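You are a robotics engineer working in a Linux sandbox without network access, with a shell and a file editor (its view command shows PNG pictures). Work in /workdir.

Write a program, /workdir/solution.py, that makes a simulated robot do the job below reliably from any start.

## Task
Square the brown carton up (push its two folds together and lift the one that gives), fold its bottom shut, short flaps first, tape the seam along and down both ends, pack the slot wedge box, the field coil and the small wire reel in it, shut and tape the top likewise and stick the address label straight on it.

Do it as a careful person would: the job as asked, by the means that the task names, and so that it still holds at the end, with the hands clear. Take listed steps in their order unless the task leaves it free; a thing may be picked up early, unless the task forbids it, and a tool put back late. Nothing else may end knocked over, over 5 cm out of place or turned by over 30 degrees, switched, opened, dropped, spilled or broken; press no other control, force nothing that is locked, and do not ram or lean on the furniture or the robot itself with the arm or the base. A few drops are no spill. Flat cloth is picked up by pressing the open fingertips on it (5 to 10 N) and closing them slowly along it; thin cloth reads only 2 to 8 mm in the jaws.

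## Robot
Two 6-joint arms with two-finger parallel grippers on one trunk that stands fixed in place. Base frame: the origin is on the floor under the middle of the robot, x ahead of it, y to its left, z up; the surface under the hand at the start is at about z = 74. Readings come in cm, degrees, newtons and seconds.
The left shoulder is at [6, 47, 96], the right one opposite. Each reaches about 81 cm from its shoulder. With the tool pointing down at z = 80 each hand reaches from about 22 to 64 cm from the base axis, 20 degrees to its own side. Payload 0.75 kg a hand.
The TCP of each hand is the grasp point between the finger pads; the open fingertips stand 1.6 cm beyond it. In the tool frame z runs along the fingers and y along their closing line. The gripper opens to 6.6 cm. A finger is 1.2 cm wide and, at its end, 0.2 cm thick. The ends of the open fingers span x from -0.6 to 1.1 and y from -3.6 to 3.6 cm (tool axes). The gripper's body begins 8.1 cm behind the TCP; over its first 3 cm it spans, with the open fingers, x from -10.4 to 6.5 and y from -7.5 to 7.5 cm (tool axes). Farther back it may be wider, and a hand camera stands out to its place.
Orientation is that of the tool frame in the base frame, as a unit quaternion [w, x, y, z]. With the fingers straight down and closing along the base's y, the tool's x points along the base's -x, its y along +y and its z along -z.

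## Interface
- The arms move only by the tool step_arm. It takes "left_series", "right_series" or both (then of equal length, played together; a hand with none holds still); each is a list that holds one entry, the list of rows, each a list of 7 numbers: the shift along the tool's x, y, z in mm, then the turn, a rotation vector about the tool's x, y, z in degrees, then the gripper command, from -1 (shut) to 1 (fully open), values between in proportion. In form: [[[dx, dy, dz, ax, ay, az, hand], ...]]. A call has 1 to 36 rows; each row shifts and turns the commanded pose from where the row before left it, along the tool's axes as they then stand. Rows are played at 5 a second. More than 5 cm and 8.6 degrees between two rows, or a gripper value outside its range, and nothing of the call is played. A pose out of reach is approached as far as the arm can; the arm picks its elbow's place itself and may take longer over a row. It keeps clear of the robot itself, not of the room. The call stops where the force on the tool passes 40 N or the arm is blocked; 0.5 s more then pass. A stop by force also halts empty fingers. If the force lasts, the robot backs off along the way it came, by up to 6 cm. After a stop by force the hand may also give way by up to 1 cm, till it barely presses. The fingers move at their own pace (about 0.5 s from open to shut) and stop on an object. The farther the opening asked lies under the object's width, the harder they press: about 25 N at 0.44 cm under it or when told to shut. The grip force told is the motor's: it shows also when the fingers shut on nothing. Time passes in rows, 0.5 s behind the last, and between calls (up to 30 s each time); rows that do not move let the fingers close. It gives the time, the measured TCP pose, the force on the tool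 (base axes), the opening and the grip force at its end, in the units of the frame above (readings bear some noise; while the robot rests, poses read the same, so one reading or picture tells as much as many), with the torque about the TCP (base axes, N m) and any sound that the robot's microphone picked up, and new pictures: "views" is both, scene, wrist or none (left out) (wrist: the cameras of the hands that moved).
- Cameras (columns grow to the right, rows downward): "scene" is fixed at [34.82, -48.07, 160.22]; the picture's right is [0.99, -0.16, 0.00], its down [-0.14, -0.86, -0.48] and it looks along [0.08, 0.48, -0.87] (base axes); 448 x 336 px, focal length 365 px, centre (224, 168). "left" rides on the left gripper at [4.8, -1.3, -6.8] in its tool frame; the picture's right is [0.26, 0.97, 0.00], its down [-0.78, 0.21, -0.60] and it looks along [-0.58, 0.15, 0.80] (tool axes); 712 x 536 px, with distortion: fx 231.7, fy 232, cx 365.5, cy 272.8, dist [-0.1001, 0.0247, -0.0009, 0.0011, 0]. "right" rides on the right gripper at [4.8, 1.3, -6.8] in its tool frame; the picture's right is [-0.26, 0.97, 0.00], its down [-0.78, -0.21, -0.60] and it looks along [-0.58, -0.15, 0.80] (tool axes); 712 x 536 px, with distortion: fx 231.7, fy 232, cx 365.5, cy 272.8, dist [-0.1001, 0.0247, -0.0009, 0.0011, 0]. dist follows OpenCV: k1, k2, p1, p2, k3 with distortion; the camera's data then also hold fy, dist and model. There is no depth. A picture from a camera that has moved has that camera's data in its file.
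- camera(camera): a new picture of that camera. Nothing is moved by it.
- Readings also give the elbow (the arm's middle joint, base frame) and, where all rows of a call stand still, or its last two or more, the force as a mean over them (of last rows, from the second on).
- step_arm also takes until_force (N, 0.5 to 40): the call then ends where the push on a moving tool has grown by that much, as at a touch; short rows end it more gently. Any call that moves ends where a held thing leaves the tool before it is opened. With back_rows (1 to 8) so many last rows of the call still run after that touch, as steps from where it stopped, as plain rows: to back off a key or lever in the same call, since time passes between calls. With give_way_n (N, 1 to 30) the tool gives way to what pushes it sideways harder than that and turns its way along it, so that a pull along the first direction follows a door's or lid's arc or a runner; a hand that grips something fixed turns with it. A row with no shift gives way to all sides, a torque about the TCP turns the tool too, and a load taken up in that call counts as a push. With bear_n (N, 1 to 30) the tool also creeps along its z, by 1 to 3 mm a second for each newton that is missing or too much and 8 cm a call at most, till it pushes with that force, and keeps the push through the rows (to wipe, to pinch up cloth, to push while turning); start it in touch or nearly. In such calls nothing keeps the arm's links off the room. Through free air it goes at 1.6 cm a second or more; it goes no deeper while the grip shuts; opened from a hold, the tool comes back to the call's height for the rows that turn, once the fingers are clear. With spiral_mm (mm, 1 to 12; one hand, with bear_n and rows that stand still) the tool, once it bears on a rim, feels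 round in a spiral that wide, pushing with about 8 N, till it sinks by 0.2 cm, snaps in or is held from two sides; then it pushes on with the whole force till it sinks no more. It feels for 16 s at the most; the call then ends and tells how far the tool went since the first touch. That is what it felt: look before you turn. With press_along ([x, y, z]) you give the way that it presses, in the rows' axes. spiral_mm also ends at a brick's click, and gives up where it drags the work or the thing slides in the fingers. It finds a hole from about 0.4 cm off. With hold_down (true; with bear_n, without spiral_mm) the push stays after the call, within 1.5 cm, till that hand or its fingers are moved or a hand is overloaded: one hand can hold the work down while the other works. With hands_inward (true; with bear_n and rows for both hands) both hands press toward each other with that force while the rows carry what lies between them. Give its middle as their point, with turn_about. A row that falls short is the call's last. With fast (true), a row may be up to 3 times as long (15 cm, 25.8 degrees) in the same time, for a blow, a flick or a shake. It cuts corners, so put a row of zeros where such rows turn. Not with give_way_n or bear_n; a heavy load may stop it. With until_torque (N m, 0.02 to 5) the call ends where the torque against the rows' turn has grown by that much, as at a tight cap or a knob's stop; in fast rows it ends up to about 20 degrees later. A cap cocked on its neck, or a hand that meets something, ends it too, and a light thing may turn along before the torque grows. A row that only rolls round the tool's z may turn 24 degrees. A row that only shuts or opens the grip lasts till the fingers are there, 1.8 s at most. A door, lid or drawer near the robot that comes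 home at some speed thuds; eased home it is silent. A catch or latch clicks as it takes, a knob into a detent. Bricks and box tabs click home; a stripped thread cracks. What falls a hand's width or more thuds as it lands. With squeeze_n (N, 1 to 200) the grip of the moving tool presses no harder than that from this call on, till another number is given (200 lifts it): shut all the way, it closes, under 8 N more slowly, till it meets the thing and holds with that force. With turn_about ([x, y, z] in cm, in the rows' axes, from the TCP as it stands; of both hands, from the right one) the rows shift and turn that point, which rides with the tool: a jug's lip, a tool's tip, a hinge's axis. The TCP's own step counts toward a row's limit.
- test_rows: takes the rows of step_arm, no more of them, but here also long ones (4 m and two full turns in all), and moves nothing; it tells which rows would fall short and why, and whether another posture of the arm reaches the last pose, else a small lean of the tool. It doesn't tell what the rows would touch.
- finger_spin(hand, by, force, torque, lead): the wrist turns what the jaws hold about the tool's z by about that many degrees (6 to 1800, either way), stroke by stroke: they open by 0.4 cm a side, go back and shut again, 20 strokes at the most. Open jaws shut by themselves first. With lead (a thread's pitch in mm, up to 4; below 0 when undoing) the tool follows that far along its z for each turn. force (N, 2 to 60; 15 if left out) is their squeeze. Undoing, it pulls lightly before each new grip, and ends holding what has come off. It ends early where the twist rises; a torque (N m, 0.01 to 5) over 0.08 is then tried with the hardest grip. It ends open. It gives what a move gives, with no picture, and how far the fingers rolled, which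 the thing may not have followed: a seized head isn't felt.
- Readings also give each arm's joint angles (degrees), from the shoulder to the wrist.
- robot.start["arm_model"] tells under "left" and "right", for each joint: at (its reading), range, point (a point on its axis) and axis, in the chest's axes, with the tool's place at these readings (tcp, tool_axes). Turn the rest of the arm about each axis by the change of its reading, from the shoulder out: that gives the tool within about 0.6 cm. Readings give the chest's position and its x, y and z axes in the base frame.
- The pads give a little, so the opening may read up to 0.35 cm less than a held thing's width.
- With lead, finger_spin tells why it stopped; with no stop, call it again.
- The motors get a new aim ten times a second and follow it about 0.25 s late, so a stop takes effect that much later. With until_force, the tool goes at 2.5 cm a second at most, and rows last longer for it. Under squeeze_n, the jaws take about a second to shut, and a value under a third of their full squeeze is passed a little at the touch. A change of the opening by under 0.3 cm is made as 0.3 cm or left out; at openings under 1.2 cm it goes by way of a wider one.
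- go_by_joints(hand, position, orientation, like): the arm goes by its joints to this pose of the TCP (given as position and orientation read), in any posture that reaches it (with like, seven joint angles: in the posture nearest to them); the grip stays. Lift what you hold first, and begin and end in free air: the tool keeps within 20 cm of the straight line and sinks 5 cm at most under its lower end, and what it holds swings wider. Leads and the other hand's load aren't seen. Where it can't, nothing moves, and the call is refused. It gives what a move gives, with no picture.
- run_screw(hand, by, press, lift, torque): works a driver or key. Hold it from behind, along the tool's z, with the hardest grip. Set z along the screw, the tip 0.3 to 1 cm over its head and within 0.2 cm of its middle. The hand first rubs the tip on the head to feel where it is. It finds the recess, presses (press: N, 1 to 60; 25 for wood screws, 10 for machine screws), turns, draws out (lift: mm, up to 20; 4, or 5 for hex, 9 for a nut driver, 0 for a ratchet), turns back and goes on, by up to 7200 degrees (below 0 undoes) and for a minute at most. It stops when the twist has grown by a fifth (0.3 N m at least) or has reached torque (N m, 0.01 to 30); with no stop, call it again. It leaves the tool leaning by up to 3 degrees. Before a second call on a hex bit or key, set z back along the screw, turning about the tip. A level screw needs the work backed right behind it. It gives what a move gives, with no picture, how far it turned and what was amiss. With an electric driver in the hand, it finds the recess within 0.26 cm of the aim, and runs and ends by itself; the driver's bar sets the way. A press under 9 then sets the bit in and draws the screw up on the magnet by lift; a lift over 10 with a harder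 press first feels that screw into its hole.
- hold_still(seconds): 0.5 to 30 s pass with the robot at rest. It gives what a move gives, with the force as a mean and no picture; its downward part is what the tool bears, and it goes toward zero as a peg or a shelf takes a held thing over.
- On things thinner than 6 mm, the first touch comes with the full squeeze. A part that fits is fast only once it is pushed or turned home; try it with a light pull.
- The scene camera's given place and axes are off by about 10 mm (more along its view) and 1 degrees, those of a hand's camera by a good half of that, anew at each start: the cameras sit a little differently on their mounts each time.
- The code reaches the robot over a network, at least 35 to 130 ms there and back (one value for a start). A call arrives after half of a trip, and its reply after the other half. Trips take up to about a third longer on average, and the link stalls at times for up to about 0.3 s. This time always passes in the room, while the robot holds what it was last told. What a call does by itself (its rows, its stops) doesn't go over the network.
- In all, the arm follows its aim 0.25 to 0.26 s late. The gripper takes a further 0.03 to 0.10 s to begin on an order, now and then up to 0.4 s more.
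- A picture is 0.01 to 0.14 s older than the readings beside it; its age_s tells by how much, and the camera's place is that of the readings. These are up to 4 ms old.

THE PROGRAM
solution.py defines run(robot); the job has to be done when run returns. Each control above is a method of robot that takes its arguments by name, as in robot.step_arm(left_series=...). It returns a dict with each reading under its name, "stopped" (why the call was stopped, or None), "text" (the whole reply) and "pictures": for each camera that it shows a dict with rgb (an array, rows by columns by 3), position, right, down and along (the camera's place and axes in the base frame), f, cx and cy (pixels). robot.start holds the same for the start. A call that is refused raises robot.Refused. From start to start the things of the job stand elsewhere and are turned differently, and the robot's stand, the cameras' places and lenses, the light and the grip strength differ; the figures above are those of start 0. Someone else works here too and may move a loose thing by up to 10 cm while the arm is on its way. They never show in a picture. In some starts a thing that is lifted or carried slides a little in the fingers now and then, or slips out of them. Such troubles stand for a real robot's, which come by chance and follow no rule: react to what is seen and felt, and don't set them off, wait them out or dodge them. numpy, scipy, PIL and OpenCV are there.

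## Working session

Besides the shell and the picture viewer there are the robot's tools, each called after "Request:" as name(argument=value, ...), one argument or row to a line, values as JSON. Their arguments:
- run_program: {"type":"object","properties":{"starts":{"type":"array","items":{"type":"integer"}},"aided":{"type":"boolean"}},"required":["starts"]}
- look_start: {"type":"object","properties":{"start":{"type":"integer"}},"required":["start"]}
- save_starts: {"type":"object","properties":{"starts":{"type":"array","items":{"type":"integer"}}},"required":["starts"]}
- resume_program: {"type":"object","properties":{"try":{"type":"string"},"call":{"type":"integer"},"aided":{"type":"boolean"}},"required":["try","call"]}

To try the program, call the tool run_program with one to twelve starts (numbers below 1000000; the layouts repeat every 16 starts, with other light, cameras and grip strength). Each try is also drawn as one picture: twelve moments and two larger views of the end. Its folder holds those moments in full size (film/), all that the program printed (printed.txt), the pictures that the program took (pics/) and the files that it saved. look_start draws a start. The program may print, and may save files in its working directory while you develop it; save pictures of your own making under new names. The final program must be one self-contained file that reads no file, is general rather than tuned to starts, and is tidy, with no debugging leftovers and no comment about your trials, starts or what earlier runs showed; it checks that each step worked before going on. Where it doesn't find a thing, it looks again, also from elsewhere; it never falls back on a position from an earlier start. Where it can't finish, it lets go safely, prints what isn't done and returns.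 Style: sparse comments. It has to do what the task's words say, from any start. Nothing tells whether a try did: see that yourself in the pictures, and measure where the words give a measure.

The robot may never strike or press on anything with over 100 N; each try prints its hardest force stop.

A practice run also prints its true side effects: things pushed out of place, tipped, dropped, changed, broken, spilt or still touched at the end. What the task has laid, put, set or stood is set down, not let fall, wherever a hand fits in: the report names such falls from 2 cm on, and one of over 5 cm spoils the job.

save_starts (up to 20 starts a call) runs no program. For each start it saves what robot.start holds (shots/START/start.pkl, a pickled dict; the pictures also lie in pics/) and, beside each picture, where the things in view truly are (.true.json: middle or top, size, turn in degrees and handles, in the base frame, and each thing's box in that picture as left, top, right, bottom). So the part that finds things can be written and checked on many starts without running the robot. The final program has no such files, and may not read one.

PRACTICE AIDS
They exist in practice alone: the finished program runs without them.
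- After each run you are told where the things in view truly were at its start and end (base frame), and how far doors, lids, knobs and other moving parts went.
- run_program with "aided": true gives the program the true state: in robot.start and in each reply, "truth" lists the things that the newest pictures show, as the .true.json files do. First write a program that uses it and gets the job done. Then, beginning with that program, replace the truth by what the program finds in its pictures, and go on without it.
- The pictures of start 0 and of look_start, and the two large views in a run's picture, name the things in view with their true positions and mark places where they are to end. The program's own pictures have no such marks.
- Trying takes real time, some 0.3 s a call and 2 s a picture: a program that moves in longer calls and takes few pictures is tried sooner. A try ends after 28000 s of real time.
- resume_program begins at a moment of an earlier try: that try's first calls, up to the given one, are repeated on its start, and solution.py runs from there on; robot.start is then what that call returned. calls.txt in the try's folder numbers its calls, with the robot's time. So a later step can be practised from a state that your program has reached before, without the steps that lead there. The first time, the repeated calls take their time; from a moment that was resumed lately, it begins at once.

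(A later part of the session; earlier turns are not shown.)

```bash
cd /workdir && cat lg.sh && wc -l core.py vis.py job.py && cat job.py
```

```text
#!/bin/bash
# lg.sh RUN [pattern] [width]
for d in /workdir/runs/$1_start*; do echo "=== $(basename $d)"; grep -E "${2:-~|FIT|FAILED|stopped|Error}" $d/log.txt | cut -c1-${3:-170}; done
  422 core.py
  401 vis.py
  777 job.py
 1600 total
from vis import *

EYE = {h: Pose((4.8, -1.3 * side(h), -6.8)) for h in HANDS}
WORK = vec(35.5, -5.5, 147)
ROLLER = vec(14.15, -5.05, 0)
# name, model, height, grip's place along it, and the fingertips' place in the carton, clear of the short flaps' swing
GOODS = (("the slot wedge box", wedge_box, 3.0, -0.8, (2.5, 3.2, 2.0)),
         ("the field coil", coil, 3.2, 0.5, (-2.8, 3.0, 2.3)),
         ("the small wire reel", reel, 3.8, 0.0, (-1.4, -3.3, 3.3)))
BOX_DOUBT = (3, 3, 10, 5, 15, 15, 15, 15)
LABEL_PLACE = Pose((-1, 3.2, 0), rot(Z, 180))


def tip_at(point, R):
    return Pose(point - R @ TIP, R)


def pointing(z, camera):
    """Tool axes with the fingers along z and the camera on that side."""
    return tool(z, np.cross(unit(z), camera))


def leaning(R, toward, degrees):
    return rot(np.cross(Z, toward), degrees) @ R


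def downward(closing, lean_x=0, lean_y=0):
    return rot(X, -lean_y) @ rot(Y, lean_x) @ tool(-Z, closing)


def seeing(hand, eye, target, up=Z):
    """The tool pose that puts the camera at eye, with the target in the clear part of its picture."""
    R = pointing(np.subtract(target, eye), up) @ rot(Y, 8)
    return Pose(eye - R @ EYE[hand].p, R)


def each(make):
    return {h: make(h) for h in HANDS}


def series(steps):
    return each(lambda h: [step[h] for step in steps])


def raised(poses, cm):
    return {h: pose + cm * Z for h, pose in poses.items()}


def offset(v):
    return Pose(v[:3], from_rotvec(v[3:6]))


def attempts(trouble, count=3):
    yield from range(count)
    raise Failed(trouble)


GRIP = Pose((-6, -1.67, 0), pointing(rot(Y, -36) @ -Z, X))


class Job(Eyes):
    def __init__(self, robot):
        super().__init__(robot)
        self.lower, self.places = 0, dict.fromkeys(HANDS)

    def need(self, found, what):
        if found is None:
            raise Failed(what + " was not found")
        return found

    def rise(self, height, *hands):
        low = {h: self.aim(h).pushing(0 * Z) for h in hands or HANDS if self.aim(h).p[2] < height - 0.5}
        if low:
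            self.go(speed=16, **{h: pose + (height - pose.p[2]) * Z for h, pose in low.items()})

    def park(self, *hands):
        self.travel(**{h: Pose((32, 30 * side(h), 103), rot(Z, -25 * side(h)) @ DOWN) for h in hands})

    def land(self, **poses):
        """Go on down from these poses until each hand stands on something; gives the hands' heights."""
        hands = list(poses)
        self.move(speed=3, **poses)
        for _ in range(7):
            before = {h: self.at(h).p[2] for h in poses}
            poses = {h: pose - 0.3 * Z for h, pose in poses.items()}
            self.move(speed=3, **poses)
            poses = {h: pose for h, pose in poses.items() if before[h] - self.at(h).p[2] > 0.12}
            if not poses:
                break
        return {h: self.touching(h).p[2] for h in hands}

    def overlook(self, target, hands, turn=0):
        """Bring the hands' cameras to where they look down on the target from their own sides."""
        self.rise(min(target[2] + 20, 101), *hands)
        ways = {h: rot(Z, side(h) * turn) @ unit((shoulder(h) - target) * (1, 1, 0)) for h in hands}
        self.travel(**{h: seeing(h, target + 18 * way + 23 * Z, target, way) for h, way in ways.items()})

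    def look(self, what, hands, height, model, guesses, doubt, radius=10, turns=range(-18, 19, 6), cell=1.0, lead=0):
        """Find a thing from where the hands are, else from elsewhere."""
        for turn in (0, -35, None):
            self.seen = self.shots("scene", *hands)
            found = self.find(self.seen, model, guesses, doubt, radius, turns, cell, lead)
            if found is not None or turn is None:
                return self.need(found, what)
            self.overlook(vec(*np.atleast_2d(guesses)[0, :2], height), hands, turn)
            radius, turns = 14, range(-90, 90, 8)

    def approach(self, hover, look, grip):
        """Go to the poses that hover gives and look from there, until the thing is where it was thought to be."""
        for _ in attempts("a thing did not stay in its place", 4):
            before = hover()
            self.travel(grip=grip, **before)
            look()
            now = hover()
            if np.all(np.array([now[h].gap(before[h]) for h in now]) < (3, 14)):
                break
        if any(self.at(h).gap(self.reachable(h, now[h]))[0] > 4 for h in now):
            self.travel(**now)

    def put_back(self, hand):
        """Set the held thing down where it belongs; one that droops in the fingers turns level as it lands."""
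        pose = self.places[hand]
        self.travel(speed=14, **{hand: pose + 18 * Z})
        self.go(tol=0.3, **{hand: pose + 9 * Z})
        if self.width(hand) > 1:
            self.move(speed=5, **{hand: pose})
        self.release(hand, 2.7)
        self.rise(pose.p[2] + 11, hand)

    def release(self, hand, gap):
        self.move(rest=2, **{hand: grip_for(max(self.width(hand), 2.2) + gap)})
        self.places[hand] = self.load[hand] = None

    def let_go(self):
        for hand in HANDS:
            if self.places[hand] is not None:
                self.rise(103)
                self.put_back(hand)
        self.move(rest=2, **each(lambda h: grip_for(self.width(h) + 2)))
        self.rise(103)

    # ------------------------------------------------------------ the first look

    def survey(self):
        for camera in ("scene",) + HANDS:
            shot = self.shot(camera, self.robot.start["pictures"][camera])
            if camera in HANDS:
                self.learn_mount(camera, shot)
        self.flat, seen, turns = vec(43, 0, 90), [], range(-42, 43, 6)
        for eye, target, up in ((vec(30, 30, 110), vec(42, 12, 74), -X), (vec(38, 14, 108), vec(45, 14, 74), vec(-1, 0.6, 0))):
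            mirror = lambda h, p: p * (1, side(h), 1)
            self.travel(**each(lambda h: seeing(h, mirror(h, eye), mirror(h, target), mirror(h, up))))
            seen += self.shots("scene", *HANDS)
            for hand, shot in zip(HANDS, seen[-2:]):
                self.learn_mount(hand, shot)
            self.flat = self.need(self.find(seen[-3:], flat_carton, self.flat, (3, 3, 10), 13, turns, 1.0), "the carton")

        def locate(what, hand, model, guess, turns=turns):
            how = model, guess, (3, 3, 10, 0)[:len(guess)], 13, turns, 0.7
            found = self.find(seen[1 + HANDS.index(hand)::3], *how)
            return self.look(what, [hand], TABLE + 3, *how) if found is None else found

        self.board = locate("the board", "left", board, (46, 32, 0))
        self.feeder = locate("the label feeder", "right", feeder, (35, -32, 0))
        self.gun = self.gun_home = locate("the tape gun", "right", lying_gun, (56, -39, 90))
        self.goods = {name: locate(name, "left", lambda v: model(v, TABLE + 0.6), np.r_[self.board - (0, 0, 90), 0], (-10, 0, 10))
                      for name, model, *_ in GOODS}

    # ------------------------------------------------------------ squaring up

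    def see_flat(self):
        self.flat = self.need(self.find(self.shots("scene", *HANDS), flat_carton, self.flat, (3, 3, 10), 11, range(-24, 25, 4), 1.0),
                              "the carton")

    def make_room(self):
        left = (placed(self.board) @ plate(-9.5, 9.5, -9, 9, 0))[:, 1].min() - 18
        right = (placed(self.feeder) @ plate(-2.6, 9.2, -6, 6, 0))[:, 1].max() + 18
        goal = vec(42.5, left - np.clip(0.4 * (left - right) - 1.2, 1.7, 4), 90)

        def press(v, height, force=0):
            return each(lambda h: tip_at(placed(v, TABLE) @ vec(12.5 * side(h), 2, 1.0 - 0.15 * side(h) + height),
                                         leaning(tool(-Z, placed(v).R[:, 0]), side(h) * Y, 5)).pushing(-force * Z))

        for attempt in range(4):
            self.travel(grip=-1, **press(self.flat, 13))
            self.see_flat()
            if attempt == 3 or np.all(np.abs(self.flat - goal) < (1.5, 0.45, 3)):
                break
            self.go(**press(self.flat, 2.5))
            self.move(speed=6, **series([press(self.flat, 0), press(self.flat, 0, 7)]))
            self.move(speed=6, spin=15, **series([press(self.flat + t * (goal - self.flat), 0, 7) for t in (0.33, 0.66, 1)]))
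            self.go(**series([press(goal, 0), press(goal, 4)]))
            self.flat = goal

    def finger(self, x, z, lean, push=(0, 0), offset=0.0):
        """A hand closing along the carton, its tip x along and z above the middle of the wall it lies on."""
        frame = placed(self.lying, TABLE)
        R = leaning(tool(-Z, frame.R[:, 0]), frame.R[:, 0], lean)
        return (tip_at(frame @ vec(x, 1.5, z), R) + offset * R[:, 1]).pushing(frame.R @ vec(push[0], 0, push[1]))

    def push_folds(self, raise_left, raise_right):
        """Push the folds together at the height of their hinges, lift the right one and take it far past square."""
        self.lying = vec(*(placed(self.flat) @ vec(7.5, 0, 0))[:2], self.flat[2], -88)
        u = placed(self.lying).R[:, 0]

        def lifter(angle, force=0):
            push = force * max(cos(angle), -0.1), -force * sin(angle)
            return self.finger(-10.5 - 15 * cos(angle), 15 * sin(angle) - 0.5, -9 - 0.18 * (angle - 2), push, 3.3)

        home = dict(left=self.finger(10.7, 0.1, 33), right=lifter(2))
        apart = lambda gap, left, right: dict(left=home["left"] + gap * u + left * Z, right=home["right"] - gap * u + right * Z)
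        self.go(**each(lambda h: [(apart(0.7, 10, 10)[h], -side(h)), apart(0.7, 1.5, 1.5)[h]]))
        table = self.land(**apart(0.7, 0.2, 0.3))
        heights = table["left"] - home["left"].p[2] + raise_left, table["right"] - home["right"].p[2] + raise_right
        self.move(speed=2, **apart(0.7, *heights))
        self.move(speed=3, **each(lambda h: apart(0, *heights)[h].pushing(-side(h) * 6 * u)), rest=1)
        stop, shift = self.touching("left"), self.touching("right").p - home["right"].p
        self.note("touched %.2f %.2f table %.2f %.2f" % (*[self.at(h).p[2] - table[h] for h in HANDS], *[table[h] - home[h].p[2] for h in HANDS]))

        def both(angle, force):
            return dict(left=stop.pushing(-force * cos(angle) * u), right=lifter(angle, force) + shift)

        self.move(speed=3, **series([both(2, 10), both(8, 10)]), rest=1)
        self.note("10N")
        self.move(speed=3, **series([both(8, 14), both(8, 17), both(8, 21), both(13, 21)]))
        self.note("lifted")
        self.move(speed=6, **series([both(25, 12), both(42, 9)]))
        self.note("42")
        if sum(side(h) * (self.at(h).p - self.aim(h).p) @ u for h in HANDS) > 1.5:
            self.move(speed=7, **series([both(33, 3), both(24, 0)]))
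            self.go(left=[stop.pushing(0 * Z) + 0.5 * u + Z, stop.back(6).pushing(0 * Z)],
                    right=[lifter(a) + shift - 2 * u + z * Z for a, z in ((14, 0), (4, 0.5), (4, 9))])
            return

        def guard(angle, height, lean):
            """The left hand climbs the rising wall, so that it can stay until the wall is upright."""
            return self.finger(11.15 - height * cos(angle) / sin(angle), 0.1 + height, lean) + (stop.p - home["left"].p)

        self.move(speed=7, **series([both(55, 9), both(66, 9)]))
        self.move(speed=6, left=[guard(75, 1.0, 35), guard(85, 2.4, 42), guard(95, 3.2, 47)],
                  right=[lifter(a, 10) + shift for a in (75, 85, 95)])
        self.note("95")
        self.go(left=[guard(95, 3.2, 47).back(7) + u, self.finger(23, 21, 25)])
        self.note("alone")
        self.move(speed=6, right=[lifter(a, f) + shift for a, f in ((104, 10), (114, 9), (125, 8), (137, 8))], rest=15)
        self.note("135")
        self.go(speed=7, right=[lifter(a) + shift + (135 - a) / 40 * Z for a in (126, 114, 102, 90)] + [lifter(85) + 9 * Z])

    def see_lying(self, skews=None, overlook=True):
        if overlook:
            self.rise(98)
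            self.travel(grip=0.4, **each(lambda h: seeing(h, vec(25, self.lying[1] + side(h) * 12 - 3, 104), vec(*self.lying[:2], 80), -X)))
        guesses = [np.r_[self.lying[:3], skew] for skew in skews or self.lying[3:]]
        self.lying = self.look("the carton", HANDS, TABLE + 8, lambda v: lying_carton(v, self.lower), guesses, (3, 3, 10, 12))

    def square_up(self):
        for raises in ((0.17, 0.83), (0.1, 0.7), (0.25, 0.95), (0.17, 0.8)):
            self.push_folds(*raises)
            self.see_lying((-88, -70, -50, -35, -20, -5, 10))
            if self.lying[3] > -30:
                return
            self.flat = vec(*(placed(self.lying) @ vec(-7.5, 0, 0))[:2], self.lying[2])
            self.make_room()
        raise Failed("the carton did not open")

    # ------------------------------------------------------------ moving the open carton

    @property
    def top(self):
        """The frame in the plane of the upper seam, x along it."""
        return placed(self.box, TABLE + 2 * HIGH + 0.15 + (0.15 if self.lower else FLAP + 0.05))

    def see_box(self, *flaps, hands=HANDS):
        """Find the standing carton; flaps are the states, other than the known one, that its flaps may be in."""
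        guesses = [self.box] + [np.r_[self.box[:4], angles] for angles in flaps]
        doubt = np.where((self.box > 55) & np.isin(range(8), (4, 6)), 0, BOX_DOUBT)
        self.box = self.look("the carton", hands, self.top.p[2], lambda v: standing_carton(v, self.lower), guesses, doubt, lead=10)

    def pinched(self):
        return min(map(self.width, HANDS)) > 0.1

    def stands(self):
        shots, turns = self.shots("scene", *HANDS), range(-24, 25, 8)
        up = self.match(shots, lambda v: standing_carton(v, self.lower), self.box, BOX_DOUBT, 12, turns, 1.0)
        down = self.match(shots, lambda v: lying_carton(v, self.lower), self.lying, (3, 3, 10, 12), 12, turns, 1.0)
        return up.grade > down.grade

    def stand_up(self):
        """Take the lying carton by the short flaps at its near end and stand it on the other end."""
        def pinch(frame, skew=0, back=0):
            R = pointing(rot(Y, 33) @ X, -Z)
            return each(lambda h: frame @ Pose((-10.9, side(h) * LONG + 2 * sin(skew), 2), R).back(back))

        def lying():
            skew = self.lying[3]
            return Pose(placed(self.lying, TABLE + 0.35) @ (7.5 * vec(sin(skew), 0, cos(skew))), rot(Z, self.lying[2] - 90))

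        def carried(t, lift=1.5):
            frame = lying().toward(goal, t)
            frame.p[2] = TABLE + lift + 7.85 * cos(90 * t) + (HIGH + (0.2 if self.lower else FLAP + 0.05)) * sin(90 * t)
            return pinch(frame)

        goal = Pose((33.5, -1, 0), rot(Y, 90))
        for _ in attempts("the carton could not be stood up"):
            self.travel(grip=0.4, **raised(pinch(lying(), 0, 4.5), 8))
< truncated lines 314-487 >
...- left_at) > (1.5, 1.5, 8)):
                self.gun_home = self.gun
            grip = self.gun_grip(self.gun)
            self.go(right=grip + 3 * Z, tol=0.3)
            self.go(right=grip, speed=5, tol=0.3)
            self.move(right=-1, rest=3)
            if 1.7 < self.width("right") < 2.8:
                self.places["right"] = self.gun_grip(self.gun_home)
                self.hold_gun(GRIP)
                self.move(right=grip + 8 * Z, speed=6)
                self.go(right=grip + 20 * Z)
                if self.width("right") > 1.5:
                    return
            self.release("right", 2.7)
            self.rise(grip.p[2] + 11, "right")

    def hold_gun(self, held):
        self.held, self.load["right"] = held, (4.5, held.inv() @ vec(2, 0, 0), held.inv() @ ROLLER)

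    def rolling(self, along, height, tilt, push=0, press=0):
        """The right hand, with the gun's roller there in the seam's frame and its handle tilted forward."""
        nose = -vec(sin(tilt), 0, cos(tilt))
        R = np.column_stack([nose, np.cross(Y, nose), Y])
        return (self.top @ Pose(vec(along, 0, height) - R @ ROLLER, R) @ self.held).pushing(self.top.R @ vec(push, 0, -press))

    def see_gun_in_hand(self):
        """The gun turns in the fingers under its own weight."""
        hand, gun = self.at("right"), self.held.inv()
        model = lambda v: gun_at(hand @ offset(v) @ gun)
        fit = Fit(self.errors, self.shots("scene", *HANDS), model, np.zeros(6), (0.8, 0.4, 0.8, 3, 12, 3))
        self.report(fit, model)
        if fit.grade > 0.4:
            self.hold_gun((offset(fit.values) @ gun).inv())

    def lay_tape(self):
        """Up one end, along the seam and down the other, never rolling backward; tilting the gun back cuts the tape."""
        def astride(height, force=0):
            return (self.top @ tip_at(vec(3, 0, height), downward(-Y, 35))).pushing(-force * Z)

        def beside(height, force=0, across=-4.8):
            return (self.top @ tip_at(vec(-1, across, height), downward(X, 0, -35))).pushing(-force * Z)

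        def bear(pose, force, rest=0):
            R = self.aim("right").toward(pose, 0.5).R
            self.move(right=pose, speed=5, rest=rest, bear_n=force, press_along=[float(v) for v in R.T @ -Z])
            self.note("bear", "left")

        G = self.rolling
        self.travel(grip=1, left=astride(9))
        self.move(left=[astride(4, 1), astride(2, 3), astride(0.5, 8), astride(0, 14)], speed=6)
        self.box[4:] = 90
        for extra in (0, 0.6, 1.2):
            self.travel(right=G(-18, 4, 0), speed=14)
            while self.gun_lost():
                self.rise(self.top.p[2] + 12, "right")
                self.take_gun()
                self.travel(right=G(-18, 4, 0), speed=14)
            self.see_gun_in_hand()
            self.note("start", "left")
            self.go(right=[G(-15, 0, 0), G(-14, -5.5, 0)], tol=0.4)
            self.heard, wall = [], extra - 11.7
            self.move(speed=5, right=[G(wall, -4.6, 0), G(wall, -3.4, 0, 7)])
            self.note("wall", "left")
            self.move(speed=5, right=G(wall, 0, 0, 7))
            if self.heard[-1:] == ["rip"] or extra > 1:
                break
            self.go(right=G(-15, 1, 0))
        self.move(speed=5, right=[G(wall + 0.2, 2, 0, 4), G(-10.5, 3, 0, 1.5), G(-9.3, 2.8, 0, 1)])
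        self.heard = []
        self.move(speed=5, right=G(-8.7, 1.2, 0, 1, 7))
        for force in (3, 6, 9):
            if not self.heard:
                bear(G(-8.7, 1.2, 0, 1, 7), force, 2)
        self.note("landed", "left")
        bear(G(-4, 1.2, 5, 0, 7), 5)
        self.go(left=[astride(0), astride(0).back(5), astride(0).back(5) - 12 * self.top.R[:, 1]])
        self.travel(left=beside(4, across=-9))
        bear(G(6, 1.2, 42, 0, 7), 2)
        self.go(left=beside(3))
        self.move(left=[beside(0.3, 3), beside(0, 14)], speed=6)
        bear(G(9, 1.2, 45, 0, 7), 2)
        self.move(speed=5, right=G(13.3, 1.2, 48, 0, 7))
        self.learn("right", gain=1)
        self.go(right=G(13.8, -0.8, 56))
        self.note("beyond")
        self.move(speed=5, right=[G(12.3, -0.9, 56), G(11.3, -1.6, 56, -8), G(11.3, -2.3, 56, -8)])
        self.note("down")
        whole, self.heard = "snap" not in self.heard, []
        self.move(speed=5, right=G(11.3, -3.3, 38, -8))
        for tilt in (26, 20, 14):
            self.move(speed=5, right=G(11.3, -3.6, tilt, -8))
            if "snap" in self.heard:
                break
        self.note("cut")
        self.move(speed=5, right=G(14.3, -3.3, 35))
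        self.go(right=[G(14.3, 6, 35), G(-5, 10, 10) - 12 * Y])
        self.go(left=[beside(0), beside(5, across=-9)])
        return whole

    def put_gun_back(self):
        for _ in attempts("the tape gun is not back in its place"):
            self.put_back("right")
            self.gun = self.gun_home
            self.see_gun()
            if self.gun_is_home():
                return
            self.take_gun()

    def taped(self):
        """Whether the flaps are down and the seam, from end to end, is warmer in tone than the card beside it."""
        self.rise(95, "right")
        self.travel(right=seeing("right", self.top @ vec(-22, 7, 9), self.top @ vec(-10.5, 0, -1)))
        self.see_box((90, 50, 90, 50), (90, 50, 90, 90), (90, 90, 90, 50))
        places = [vec(e, 0, 0) for e in np.linspace(-9.5, 9.5, 11)] + [vec(e, 0, z) for e in (-LONG, LONG) for z in (-1.2, -3)]
        signs = [max(shot.tape_sign(self.top, place) for shot in self.seen) for place in places]
        self.note("signs %s" % np.round(signs, 2).tolist())
        self.rise(self.top.p[2] + 12)
        return min(self.box[5], self.box[7]) > 75 and min(signs) > 0.13

    def tape(self):
        for again in attempts("the tape did not hold along the seam", 4):
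            self.rise(self.top.p[2] + 10)
            self.take_gun()
            whole = self.lay_tape()
            self.travel(left=seeing("left", self.top @ vec(20, -16, 6), self.top @ vec(9, 0, -2)))
            self.put_gun_back()
            if self.taped() and (whole or again):
                return

    # ------------------------------------------------------------ packing

    def pack(self):
        self.set_in_place()
        self.spread()
        self.travel(right=seeing("right", self.top.p + (10, -34, 22), self.top.p, -Y))
        for good in GOODS:
            self.pack_one(*good)

    def in_carton(self, model, on_side):
        self.travel(grip=1, left=seeing("left", self.top @ vec(8, -5, 20), self.top @ vec(0, 0, -8), self.top.R[:, 0]))
        fit = self.match(self.shots("left"), lambda v: model(v, TABLE + 0.6), np.r_[self.box[:3], on_side], (3, 3, 10, 0),
                         8, range(-90, 90, 10), 0.5)
        self.note("packed")
        return fit.grade > 0.38 and fit.count > 15 and np.all(np.abs(placed(self.box).inv() @ vec(*fit.values[:2], 0)) < (LONG, WIDE, 1))

    def pack_one(self, name, model, height, along, place):
        def grip():
            v = self.goods[name]
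            way = Y if model is reel else rot(Z, 90 + wrap(v[2] - 90, 180))[:, 0]
            return tip_at(vec(v[0], v[1], TABLE + 0.6 + height - 1.8 + 0.6 * v[3]) + along * way, leaning(pointing(-Z, way), way, 25))

        def see():
            guesses = [np.r_[self.goods[name][:3], on_side] for on_side in range(1 + (model is wedge_box and attempt > 0))]
            self.goods[name] = self.look(name, ["left"], TABLE + 3, lambda v: model(v, TABLE + 0.6), guesses, (3, 3, 10, 0), 11, cell=0.5)

        def inside():
            R = downward(-Y, 25, 18) if model is reel else downward(-X, -4 * np.sign(place[0]), -25)
            return placed(self.box, TABLE + 0.6 * self.goods[name][3]) @ tip_at(vec(*place), R)

        def holding():
            if self.width("left") < 2:
                self.goods[name][:2] = self.at("left").p[:2]
            return self.width("left") >= 2

        def carry():
            """Gives whether the thing was still in the fingers when they reached the carton's floor."""
            self.places["left"] = grip()
            self.go(left=grip() + 20 * Z)
            for shift in (0, 0.8, -0.8):
                if not holding():
                    return False
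                self.approach(lambda: dict(left=inside() + 19 * Z), lambda: self.see_box(hands=["right"]), None)
                if not holding():
                    return False
                goal = inside() + shift * self.top.R[:, 1]
                self.go(left=goal + 15 * Z, tol=0.3)
                self.move(left=goal, speed=8)
                self.note("release")
                if self.at("left").p[2] < goal.p[2] + 1.5:
                    return holding()
                self.go(left=goal + 19 * Z)
            raise Failed(name + " did not go into the carton")

        for attempt in attempts(name + " could not be packed", 5):
            if self.at("left").p[2] > TABLE + 18:
                self.travel(left=grip() + 20 * Z)
            self.approach(lambda: dict(left=grip() + 10 * Z), see, 1)
            self.go(left=grip() + 4 * Z, tol=0.3)
            self.go(left=grip(), speed=6)
            self.move(left=-1, rest=3)
            if not (2.5 if attempt else 3.3) < self.width("left") < 5.6:
                self.move(left=1, rest=2)
                self.rise(TABLE + 13, "left")
                continue
            arrived = carry()
            self.release("left", 0.9)
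            self.rise(TABLE + 23, "left")
            if arrived or self.in_carton(model, self.goods[name][3]):
                return

    # ------------------------------------------------------------ the label

    def label_grip(self, pitch):
        """The fingers on the label's free end, which is bent up to their slope at the feeder's lip."""
        slope = rot(Y, pitch)
        return tip_at(-2.5 * X - 0.5 * slope[:, 0], slope @ rot(Z, self.askew) @ pointing(X, -Y))

    def see_label_in_hand(self):
        hanging = self.at("right") @ self.label_grip(-9).inv()
        model, shots, fits = lambda v: label_at(hanging @ offset(v)), self.shots("scene", "left"), []
        for along, turn in product((-0.6, 0.3, 1.2), {0, self.askew}):
            for shot in shots:
                shot.correct(shot.effect @ self.errors.mean)
            guess = vec(along, 3 * sin(turn), 0, 0, 0, turn)
            fits.append(Fit(self.errors, shots, model, guess, (1, 1.5, 1, 8, 10, 15), np.zeros(6), 2.5))
        fit = max(fits, key=lambda fit: fit.grade)
        self.report(fit, model)
        return hanging @ offset(fit.values) if fit.grade > 0.6 else None

    def peel_label(self):
        """Take the label by its free end and hold it over the carton; gives where it then is."""
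        def grip():
            return placed(self.feeder, LABEL_HEIGHT) @ self.label_grip(51)

        def see():
            """The label is taken askew where the wrist would else be stretched straight."""
            self.feeder = self.look("the label", ["right"], LABEL_HEIGHT, feeder, self.feeder, (3, 3, 10), 11, cell=0.7)
            for self.askew in range(0, -30, -2):
                q = np.array([joints_for("right", pose) for pose in (grip().back(2) + 5 * Z, grip().back(2), grip().back(-1))])
                if q[:, 4].min() > 15 and -148 < q[:, 3].min() < 0:
                    break

        for _ in attempts("the label could not be taken", 4):
            self.overlook(vec(*self.feeder[:2], LABEL_HEIGHT - 6), ["right"], 70)
            see()
            self.approach(lambda: dict(right=grip().back(2) + 5 * Z), see, grip_for(5.4))
            self.go(right=grip().back(2), tol=0.3)
            self.go(right=grip().back(-1), speed=4)
            self.note("pinch", "right")
            closing = ((0.95, 4.2), (0.6, 3.7), (0.35, 3.1), (0.15, 2.5), (0, 1.9), (0, 1.3), (0, 0))
            self.move(right=[(grip().back(-ahead), grip_for(width)) for ahead, width in closing], rest=3)
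            self.note("shut", "right")
            way = placed(self.feeder).R[:, 0]
            self.go(right=[grip() - 0.5 * way + 2.5 * Z, grip() + 6 * Z, grip() + 5 * way + 14 * Z], speed=6)
            self.note("peeled", "scene", "right")
            laid = self.top @ LABEL_PLACE
            self.overlook(laid.p, ["left"], -50)
            self.travel(right=laid @ self.label_grip(25) + 8 * Z)
            seen = self.see_label_in_hand()
            if seen is not None:
                return seen

    def label(self):
        """The left hand presses the label on; the right one opens and rears up to peel its finger off the glue."""
        def dab(along, height, force=0):
            return (self.top @ tip_at(LABEL_PLACE.p + (along, 0, height), downward(X, 13, -36))).pushing(-force * Z)

        def press(before, along, force):
            self.go(left=[dab(before, 2.5), dab(along, 2.5)], tol=0.4)
            self.move(left=[dab(along, 0.3, 3), dab(along, 0, force)], speed=5)

        def reared(back, pitch, width=3.0):
            pose = hand.turned(laid.R[:, 1], pitch, hand @ TIP) + back * self.top.R[:, 0] + 0.8 * Z
            return pose + pose.R[:, 1] * np.sign(pose.R[2, 1]) * (width - 1.4) / 2, grip_for(width)

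        seen, laid = self.peel_label(), self.top @ LABEL_PLACE
        end = seen @ vec(-3.2, 0, 0)
        hand = self.at("right").turned(Z, wrap(heading(laid.R[:, 0]) - heading(seen.R[:, 0])), end) + (laid @ vec(-3.2, 0, 0) - end)
        self.go(right=hand + 7 * Z, tol=0.3)
        self.note("aligned", "scene", "left")
        self.move(right=hand + 0.8 * Z, speed=4)
        self.travel(left=dab(-3, 9), grip=grip_for(2.5))
        press(-3, -3, 10)
        self.note("pressed", "scene", "left")
        press(-3, -6.8, 14)
        self.move(right=reared(0, 0, 1.4), rest=1)
        for attempt in attempts("the label did not come off the finger"):
            pitch = 45 + 8 * attempt
            self.move(right=[reared(0.3, 12, 2), reared(0.5, pitch - 20), reared(0.8, pitch - 5), reared(2, pitch), reared(3.5, pitch)],
                      speed=3, spin=20)
            self.note("reared", "scene", "right")
            if (self.aim("right") @ TIP - self.at("right") @ TIP) @ self.top.R[:, 0] < 0.9:
                break
        clear = reared(4.5, 45)[0] + 5 * Z
        self.go(right=[clear, clear + 10 * self.top.R[:, 1] + 3 * Z])
        self.park("right")
        for before, along in ((-6.8, 0), (0, 3.2)):
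            press(before, along, 9)
        self.go(left=dab(along, 10))
        self.overlook(laid.p, ["left"], -50)
        stuck = self.look("the label on the carton", ["left"], laid.p[2], lambda v: label_at(placed(v, laid.p[2])),
                          (*laid.p[:2], heading(laid.R[:, 0])), (3, 3, 10), 4, cell=0.5)
        self.note("done", "scene", "left")
        self.park("left")
        if abs(wrap(stuck[2] - self.box[2], 180)) > 8:
            raise Failed("the label is not straight")

    def note(self, text, *cams):
        pass
```

```bash
cd /workdir && sed -n 312,490p job.py
```

```text
                held = self.move(speed=8, spin=25, **series([carried(t / 5) for t in range(6)] + [carried(1, 0)]))
            held = held and self.pinched()
            self.note("upright")
            self.move(left=0.4, right=0.4, rest=2)
            self.go(**each(lambda h: self.aim(h).turned(Y, -20 * held) + 6 * Z))
            self.box = vec(*goal.p[:2], 90, -self.lying[3], 0, 0, 0, 0)
            if held:
                return
            self.rise(103)
            self.overlook(vec(40, 0, TABLE + 8), HANDS)
            if self.stands():
                return
            self.see_lying()

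    def on_long_flaps(self, height, out=0.0, top=None):
        def hand(h):
            across = WIDE + out - 5.9 * np.tan(np.radians(self.box[6 + side(h)]))
            return (top or self.top) @ Pose((side(h) * 4, -side(h) * across, height), downward(-Y, side(h) * 15))
        return each(hand)

    def set_in_place(self):
        """Carry it by its long flaps to where the tape gun reaches both ends."""
        for _ in attempts("the carton could not be set in place", 5):
            if np.all(np.abs(self.box[:3] - WORK) < (1.5, 1.8, 5)):
                return
            self.approach(lambda: self.on_long_flaps(12.5), self.see_box, 0.2)
            start, goal = self.top, placed(WORK, self.top.p[2])
            self.go(speed=7, **series([self.on_long_flaps(10), self.on_long_flaps(5.9)]))
            self.move(left=-1, right=-1, rest=3)
            if self.pinched():
                way = [self.on_long_flaps(6.9, top=start.toward(goal, t / 3)) for t in range(4)]
                self.move(speed=8, spin=20, **series(way + [self.on_long_flaps(5.9, top=goal)]))
                now = self.at("left") @ way[0]["left"].inv() @ start
                self.box[:3] = *now.p[:2], heading(now.R[:, 0]) % 360
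            self.move(left=0.2, right=0.2, rest=2)
            self.rise(self.top.p[2] + 11)
            self.see_box()

    def spread(self):
        """Bend the long flaps outward, to make room for the hand."""
        def inside(angle, height=0.0, force=0):
            def hand(h):
                tip = vec(0, -side(h) * (5.1 + FLAP * sin(angle)), FLAP * cos(angle) - 1.5 + height)
                push = force * vec(0, -side(h) * cos(angle), -sin(angle))
                return (self.top @ tip_at(tip, downward(X, 0, -side(h) * 28))).pushing(self.top.R @ push)
            return each(hand)

        for _ in attempts("the long flaps did not stay open"):
            self.travel(grip=1, **inside(-3, 7))
            self.go(tol=0.4, **inside(-3, 3))
            self.move(speed=6, **series([inside(-3), inside(8), inside(20, 0, 1), inside(32, 0, 2), inside(46, 0, 2)]))
            self.note("spread")
            self.go(**series([inside(25, 1), inside(12, 7)]))
            self.box[[5, 7]] = -15
            self.see_box()
            if max(self.box[5], self.box[7]) < -10:
                return

    def turn_over(self):
        """Clamped by its end walls, above its middle, the carton swings round and is laid on its side."""
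        def clamp(frame, out, force=0):
            def hand(h):
                inward, slope = -side(h) * Y, 53 + 3 * side(h)
                R = pointing(inward * cos(slope) - Z * sin(slope), Z) @ rot(Z, side(h) * 90)
                return (frame @ Pose(-(10.8 + out) * inward - 1.6 * R[:, 2], R)).pushing(frame.R @ inward * force)
            return each(hand)

        def start():
            return Pose(self.top @ vec(0, 3.2, -4.2), rot(Z, self.box[2] - 90) @ rot(Y, -45))

        self.approach(lambda: raised(clamp(start(), 5), 7), self.see_box, -1)
        self.go(tol=0.3, **clamp(start(), 3))
        self.move(speed=3, **clamp(start(), 0.9, 8), rest=1)

        def carried(t, lift=2.2):
            middle = start().p + t * (vec(46, 1, 0) - start().p)
            middle[2] = TABLE + lift + 10.6 * sin(90 * t) + 13 * cos(90 * t)
            return Pose(middle, rot(Z, (self.box[2] - 90) * (1 - t ** 1.5)) @ rot(Y, 90 * t - 45))

        self.move(speed=8, spin=20, **series([clamp(carried(t / 8), 0.9 - 0.09 * t, 8 + 0.4 * t) for t in range(9)]))
        self.note("hanging")
        self.move(speed=5, **series([clamp(carried(1, -0.3), 0.2, 11), clamp(carried(1, 0), 2.5)]))
        self.go(**raised(clamp(carried(1, 0), 5), 9))
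        self.lying, self.lower = vec(45, 1, 90, 0), 90
        self.see_lying()

    # ------------------------------------------------------------ folding

    def fold_short_flaps(self):
        """Each open hand pushes a flap in with one finger, then pinches it against the wall to crease it."""
        def hands(along, height, width=6.6, lean=0, force=0):
            def hand(h):
                pose = self.top @ tip_at(vec(side(h) * (along + width / 2), 0, height), downward(X, 0, -side(h) * lean))
                return pose.pushing(self.top.R @ vec(-side(h) * force, 0, -force))
            return each(hand)

        def pushed(angle):
            return hands(10.15 - 4.9 * sin(angle) + 0.9 * cos(angle), 4.9 * cos(angle) + 0.3 * sin(angle) - 0.4,
                         lean=8 * max(0, 1 - angle / 60), force=1.5 * min(1, angle / 20))

        self.approach(lambda: hands(13, 9.5, lean=14), self.see_box, 1)
        self.go(tol=0.3, **hands(13, 4.5, lean=8))
        self.move(speed=7, **series([pushed(a) for a in (8, 20, 33, 45, 58, 70, 83, 95)] + [hands(5.3, -3.6)]))
        self.note("in")
        for width, along in ((4, 7.2), (2.3, 8.6), (1.0, 9.7)):
            self.move(speed=4, rest=1, **each(lambda h: (hands(along, -3.6, width)[h], grip_for(width))))
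        self.note("creased")
        self.move(rest=1, **each(lambda h: (hands(5.3, -3.4)[h], 1)))
        self.go(**hands(5.5, 9))
        self.box[[3, 4, 6]] = 0, 90, 90

    def fold_long_flaps(self):
        def pushed(angle, out=0.0):
            def hand(h):
                inward = vec(0, side(h) * cos(angle), -sin(angle))
                point = vec(0, -side(h) * (7.4 - 5.2 * sin(angle)), 5.2 * cos(angle) - 0.2) - (0.6 + out) * inward
                force = 0 if out else 4 * np.clip(angle / 30, 0, 1) + 3 * (angle > 85)
                return (self.top @ tip_at(point, downward(X, 0, -side(h) * 32))).pushing(self.top.R @ inward * force)
            return each(hand)

        first, (one, other) = min(self.box[5], self.box[7], 0), self.box[[5, 7]]
        sprung = [(a, one, b, other) for a, b in ((0, 0), (0, 90), (90, 0)) if max(one, other) < 25]
        self.approach(lambda: raised(pushed(first, 2.5), 5), lambda: self.see_box(*sprung), 1)
        if min(self.box[4], self.box[6]) < 55:
            return
        self.go(tol=0.3, **pushed(first, 2))
        self.move(speed=7, **series([pushed(a) for a in np.linspace(first + 8, 97, 9)]))
        self.note("long")
        self.go(speed=8, **series([pushed(70, 0.5), pushed(45, 2.5), pushed(35, 9)]))
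        self.box[[5, 7]] = 46
        self.see_box((90, 0, 90, 0), (90, 0, 90, 46), (90, 46, 90, 0))

    def fold(self):
        self.set_in_place()
        for _ in attempts("the flaps did not fold"):
            if min(self.box[4], self.box[6]) < 55:
                self.fold_short_flaps()
            self.fold_long_flaps()
            if min(self.box[4], self.box[6]) >= 55 and min(self.box[5], self.box[7]) > 25:
                return

    # ------------------------------------------------------------ taping

    def gun_grip(self, gun):
        """The grip on the lying gun, rolled about the handle if the arm is too short for it."""
        for roll in range(0, 30, 3):
            pose = placed(gun, TABLE + 2.9) @ GRIP.turned(X, -roll)
            if np.linalg.norm(pose.back(HAND_LEN).p - shoulder("right")) < 58.5:
                break
        return pose

    def see_gun(self):
        self.gun = self.look("the tape gun", ["right"], TABLE + 3, lying_gun, self.gun, (3, 3, 10), 11, cell=0.7)

    def gun_is_home(self):
        return np.all(np.abs(wrap(self.gun - self.gun_home)) < (2.8, 2.8, 20))

    def gun_lost(self):
        if self.width("right") < 1.2:
            self.gun = vec(*(self.at("right") @ self.held.inv()).p[:2], self.gun[2])
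            self.release("right", 2.7)
        return self.load["right"] is None

    def take_gun(self):
        for attempt in attempts("the tape gun could not be picked up", 4):
            left_at, was_home = self.gun, self.gun_is_home()
            self.approach(lambda: dict(right=self.gun_grip(self.gun) + 11 * Z), self.see_gun, 0.5)
            if attempt == 0 and was_home and np.any(np.abs(self.gun - left_at) > (1.5, 1.5, 8)):
                self.gun_home = self.gun
            grip = self.gun_grip(self.gun)
            self.go(right=grip + 3 * Z, tol=0.3)
            self.go(right=grip, speed=5, tol=0.3)
            self.move(right=-1, rest=3)
            if 1.7 < self.width("right") < 2.8:
                self.places["right"] = self.gun_grip(self.gun_home)
                self.hold_gun(GRIP)
                self.move(right=grip + 8 * Z, speed=6)
                self.go(right=grip + 20 * Z)
                if self.width("right") > 1.5:
```

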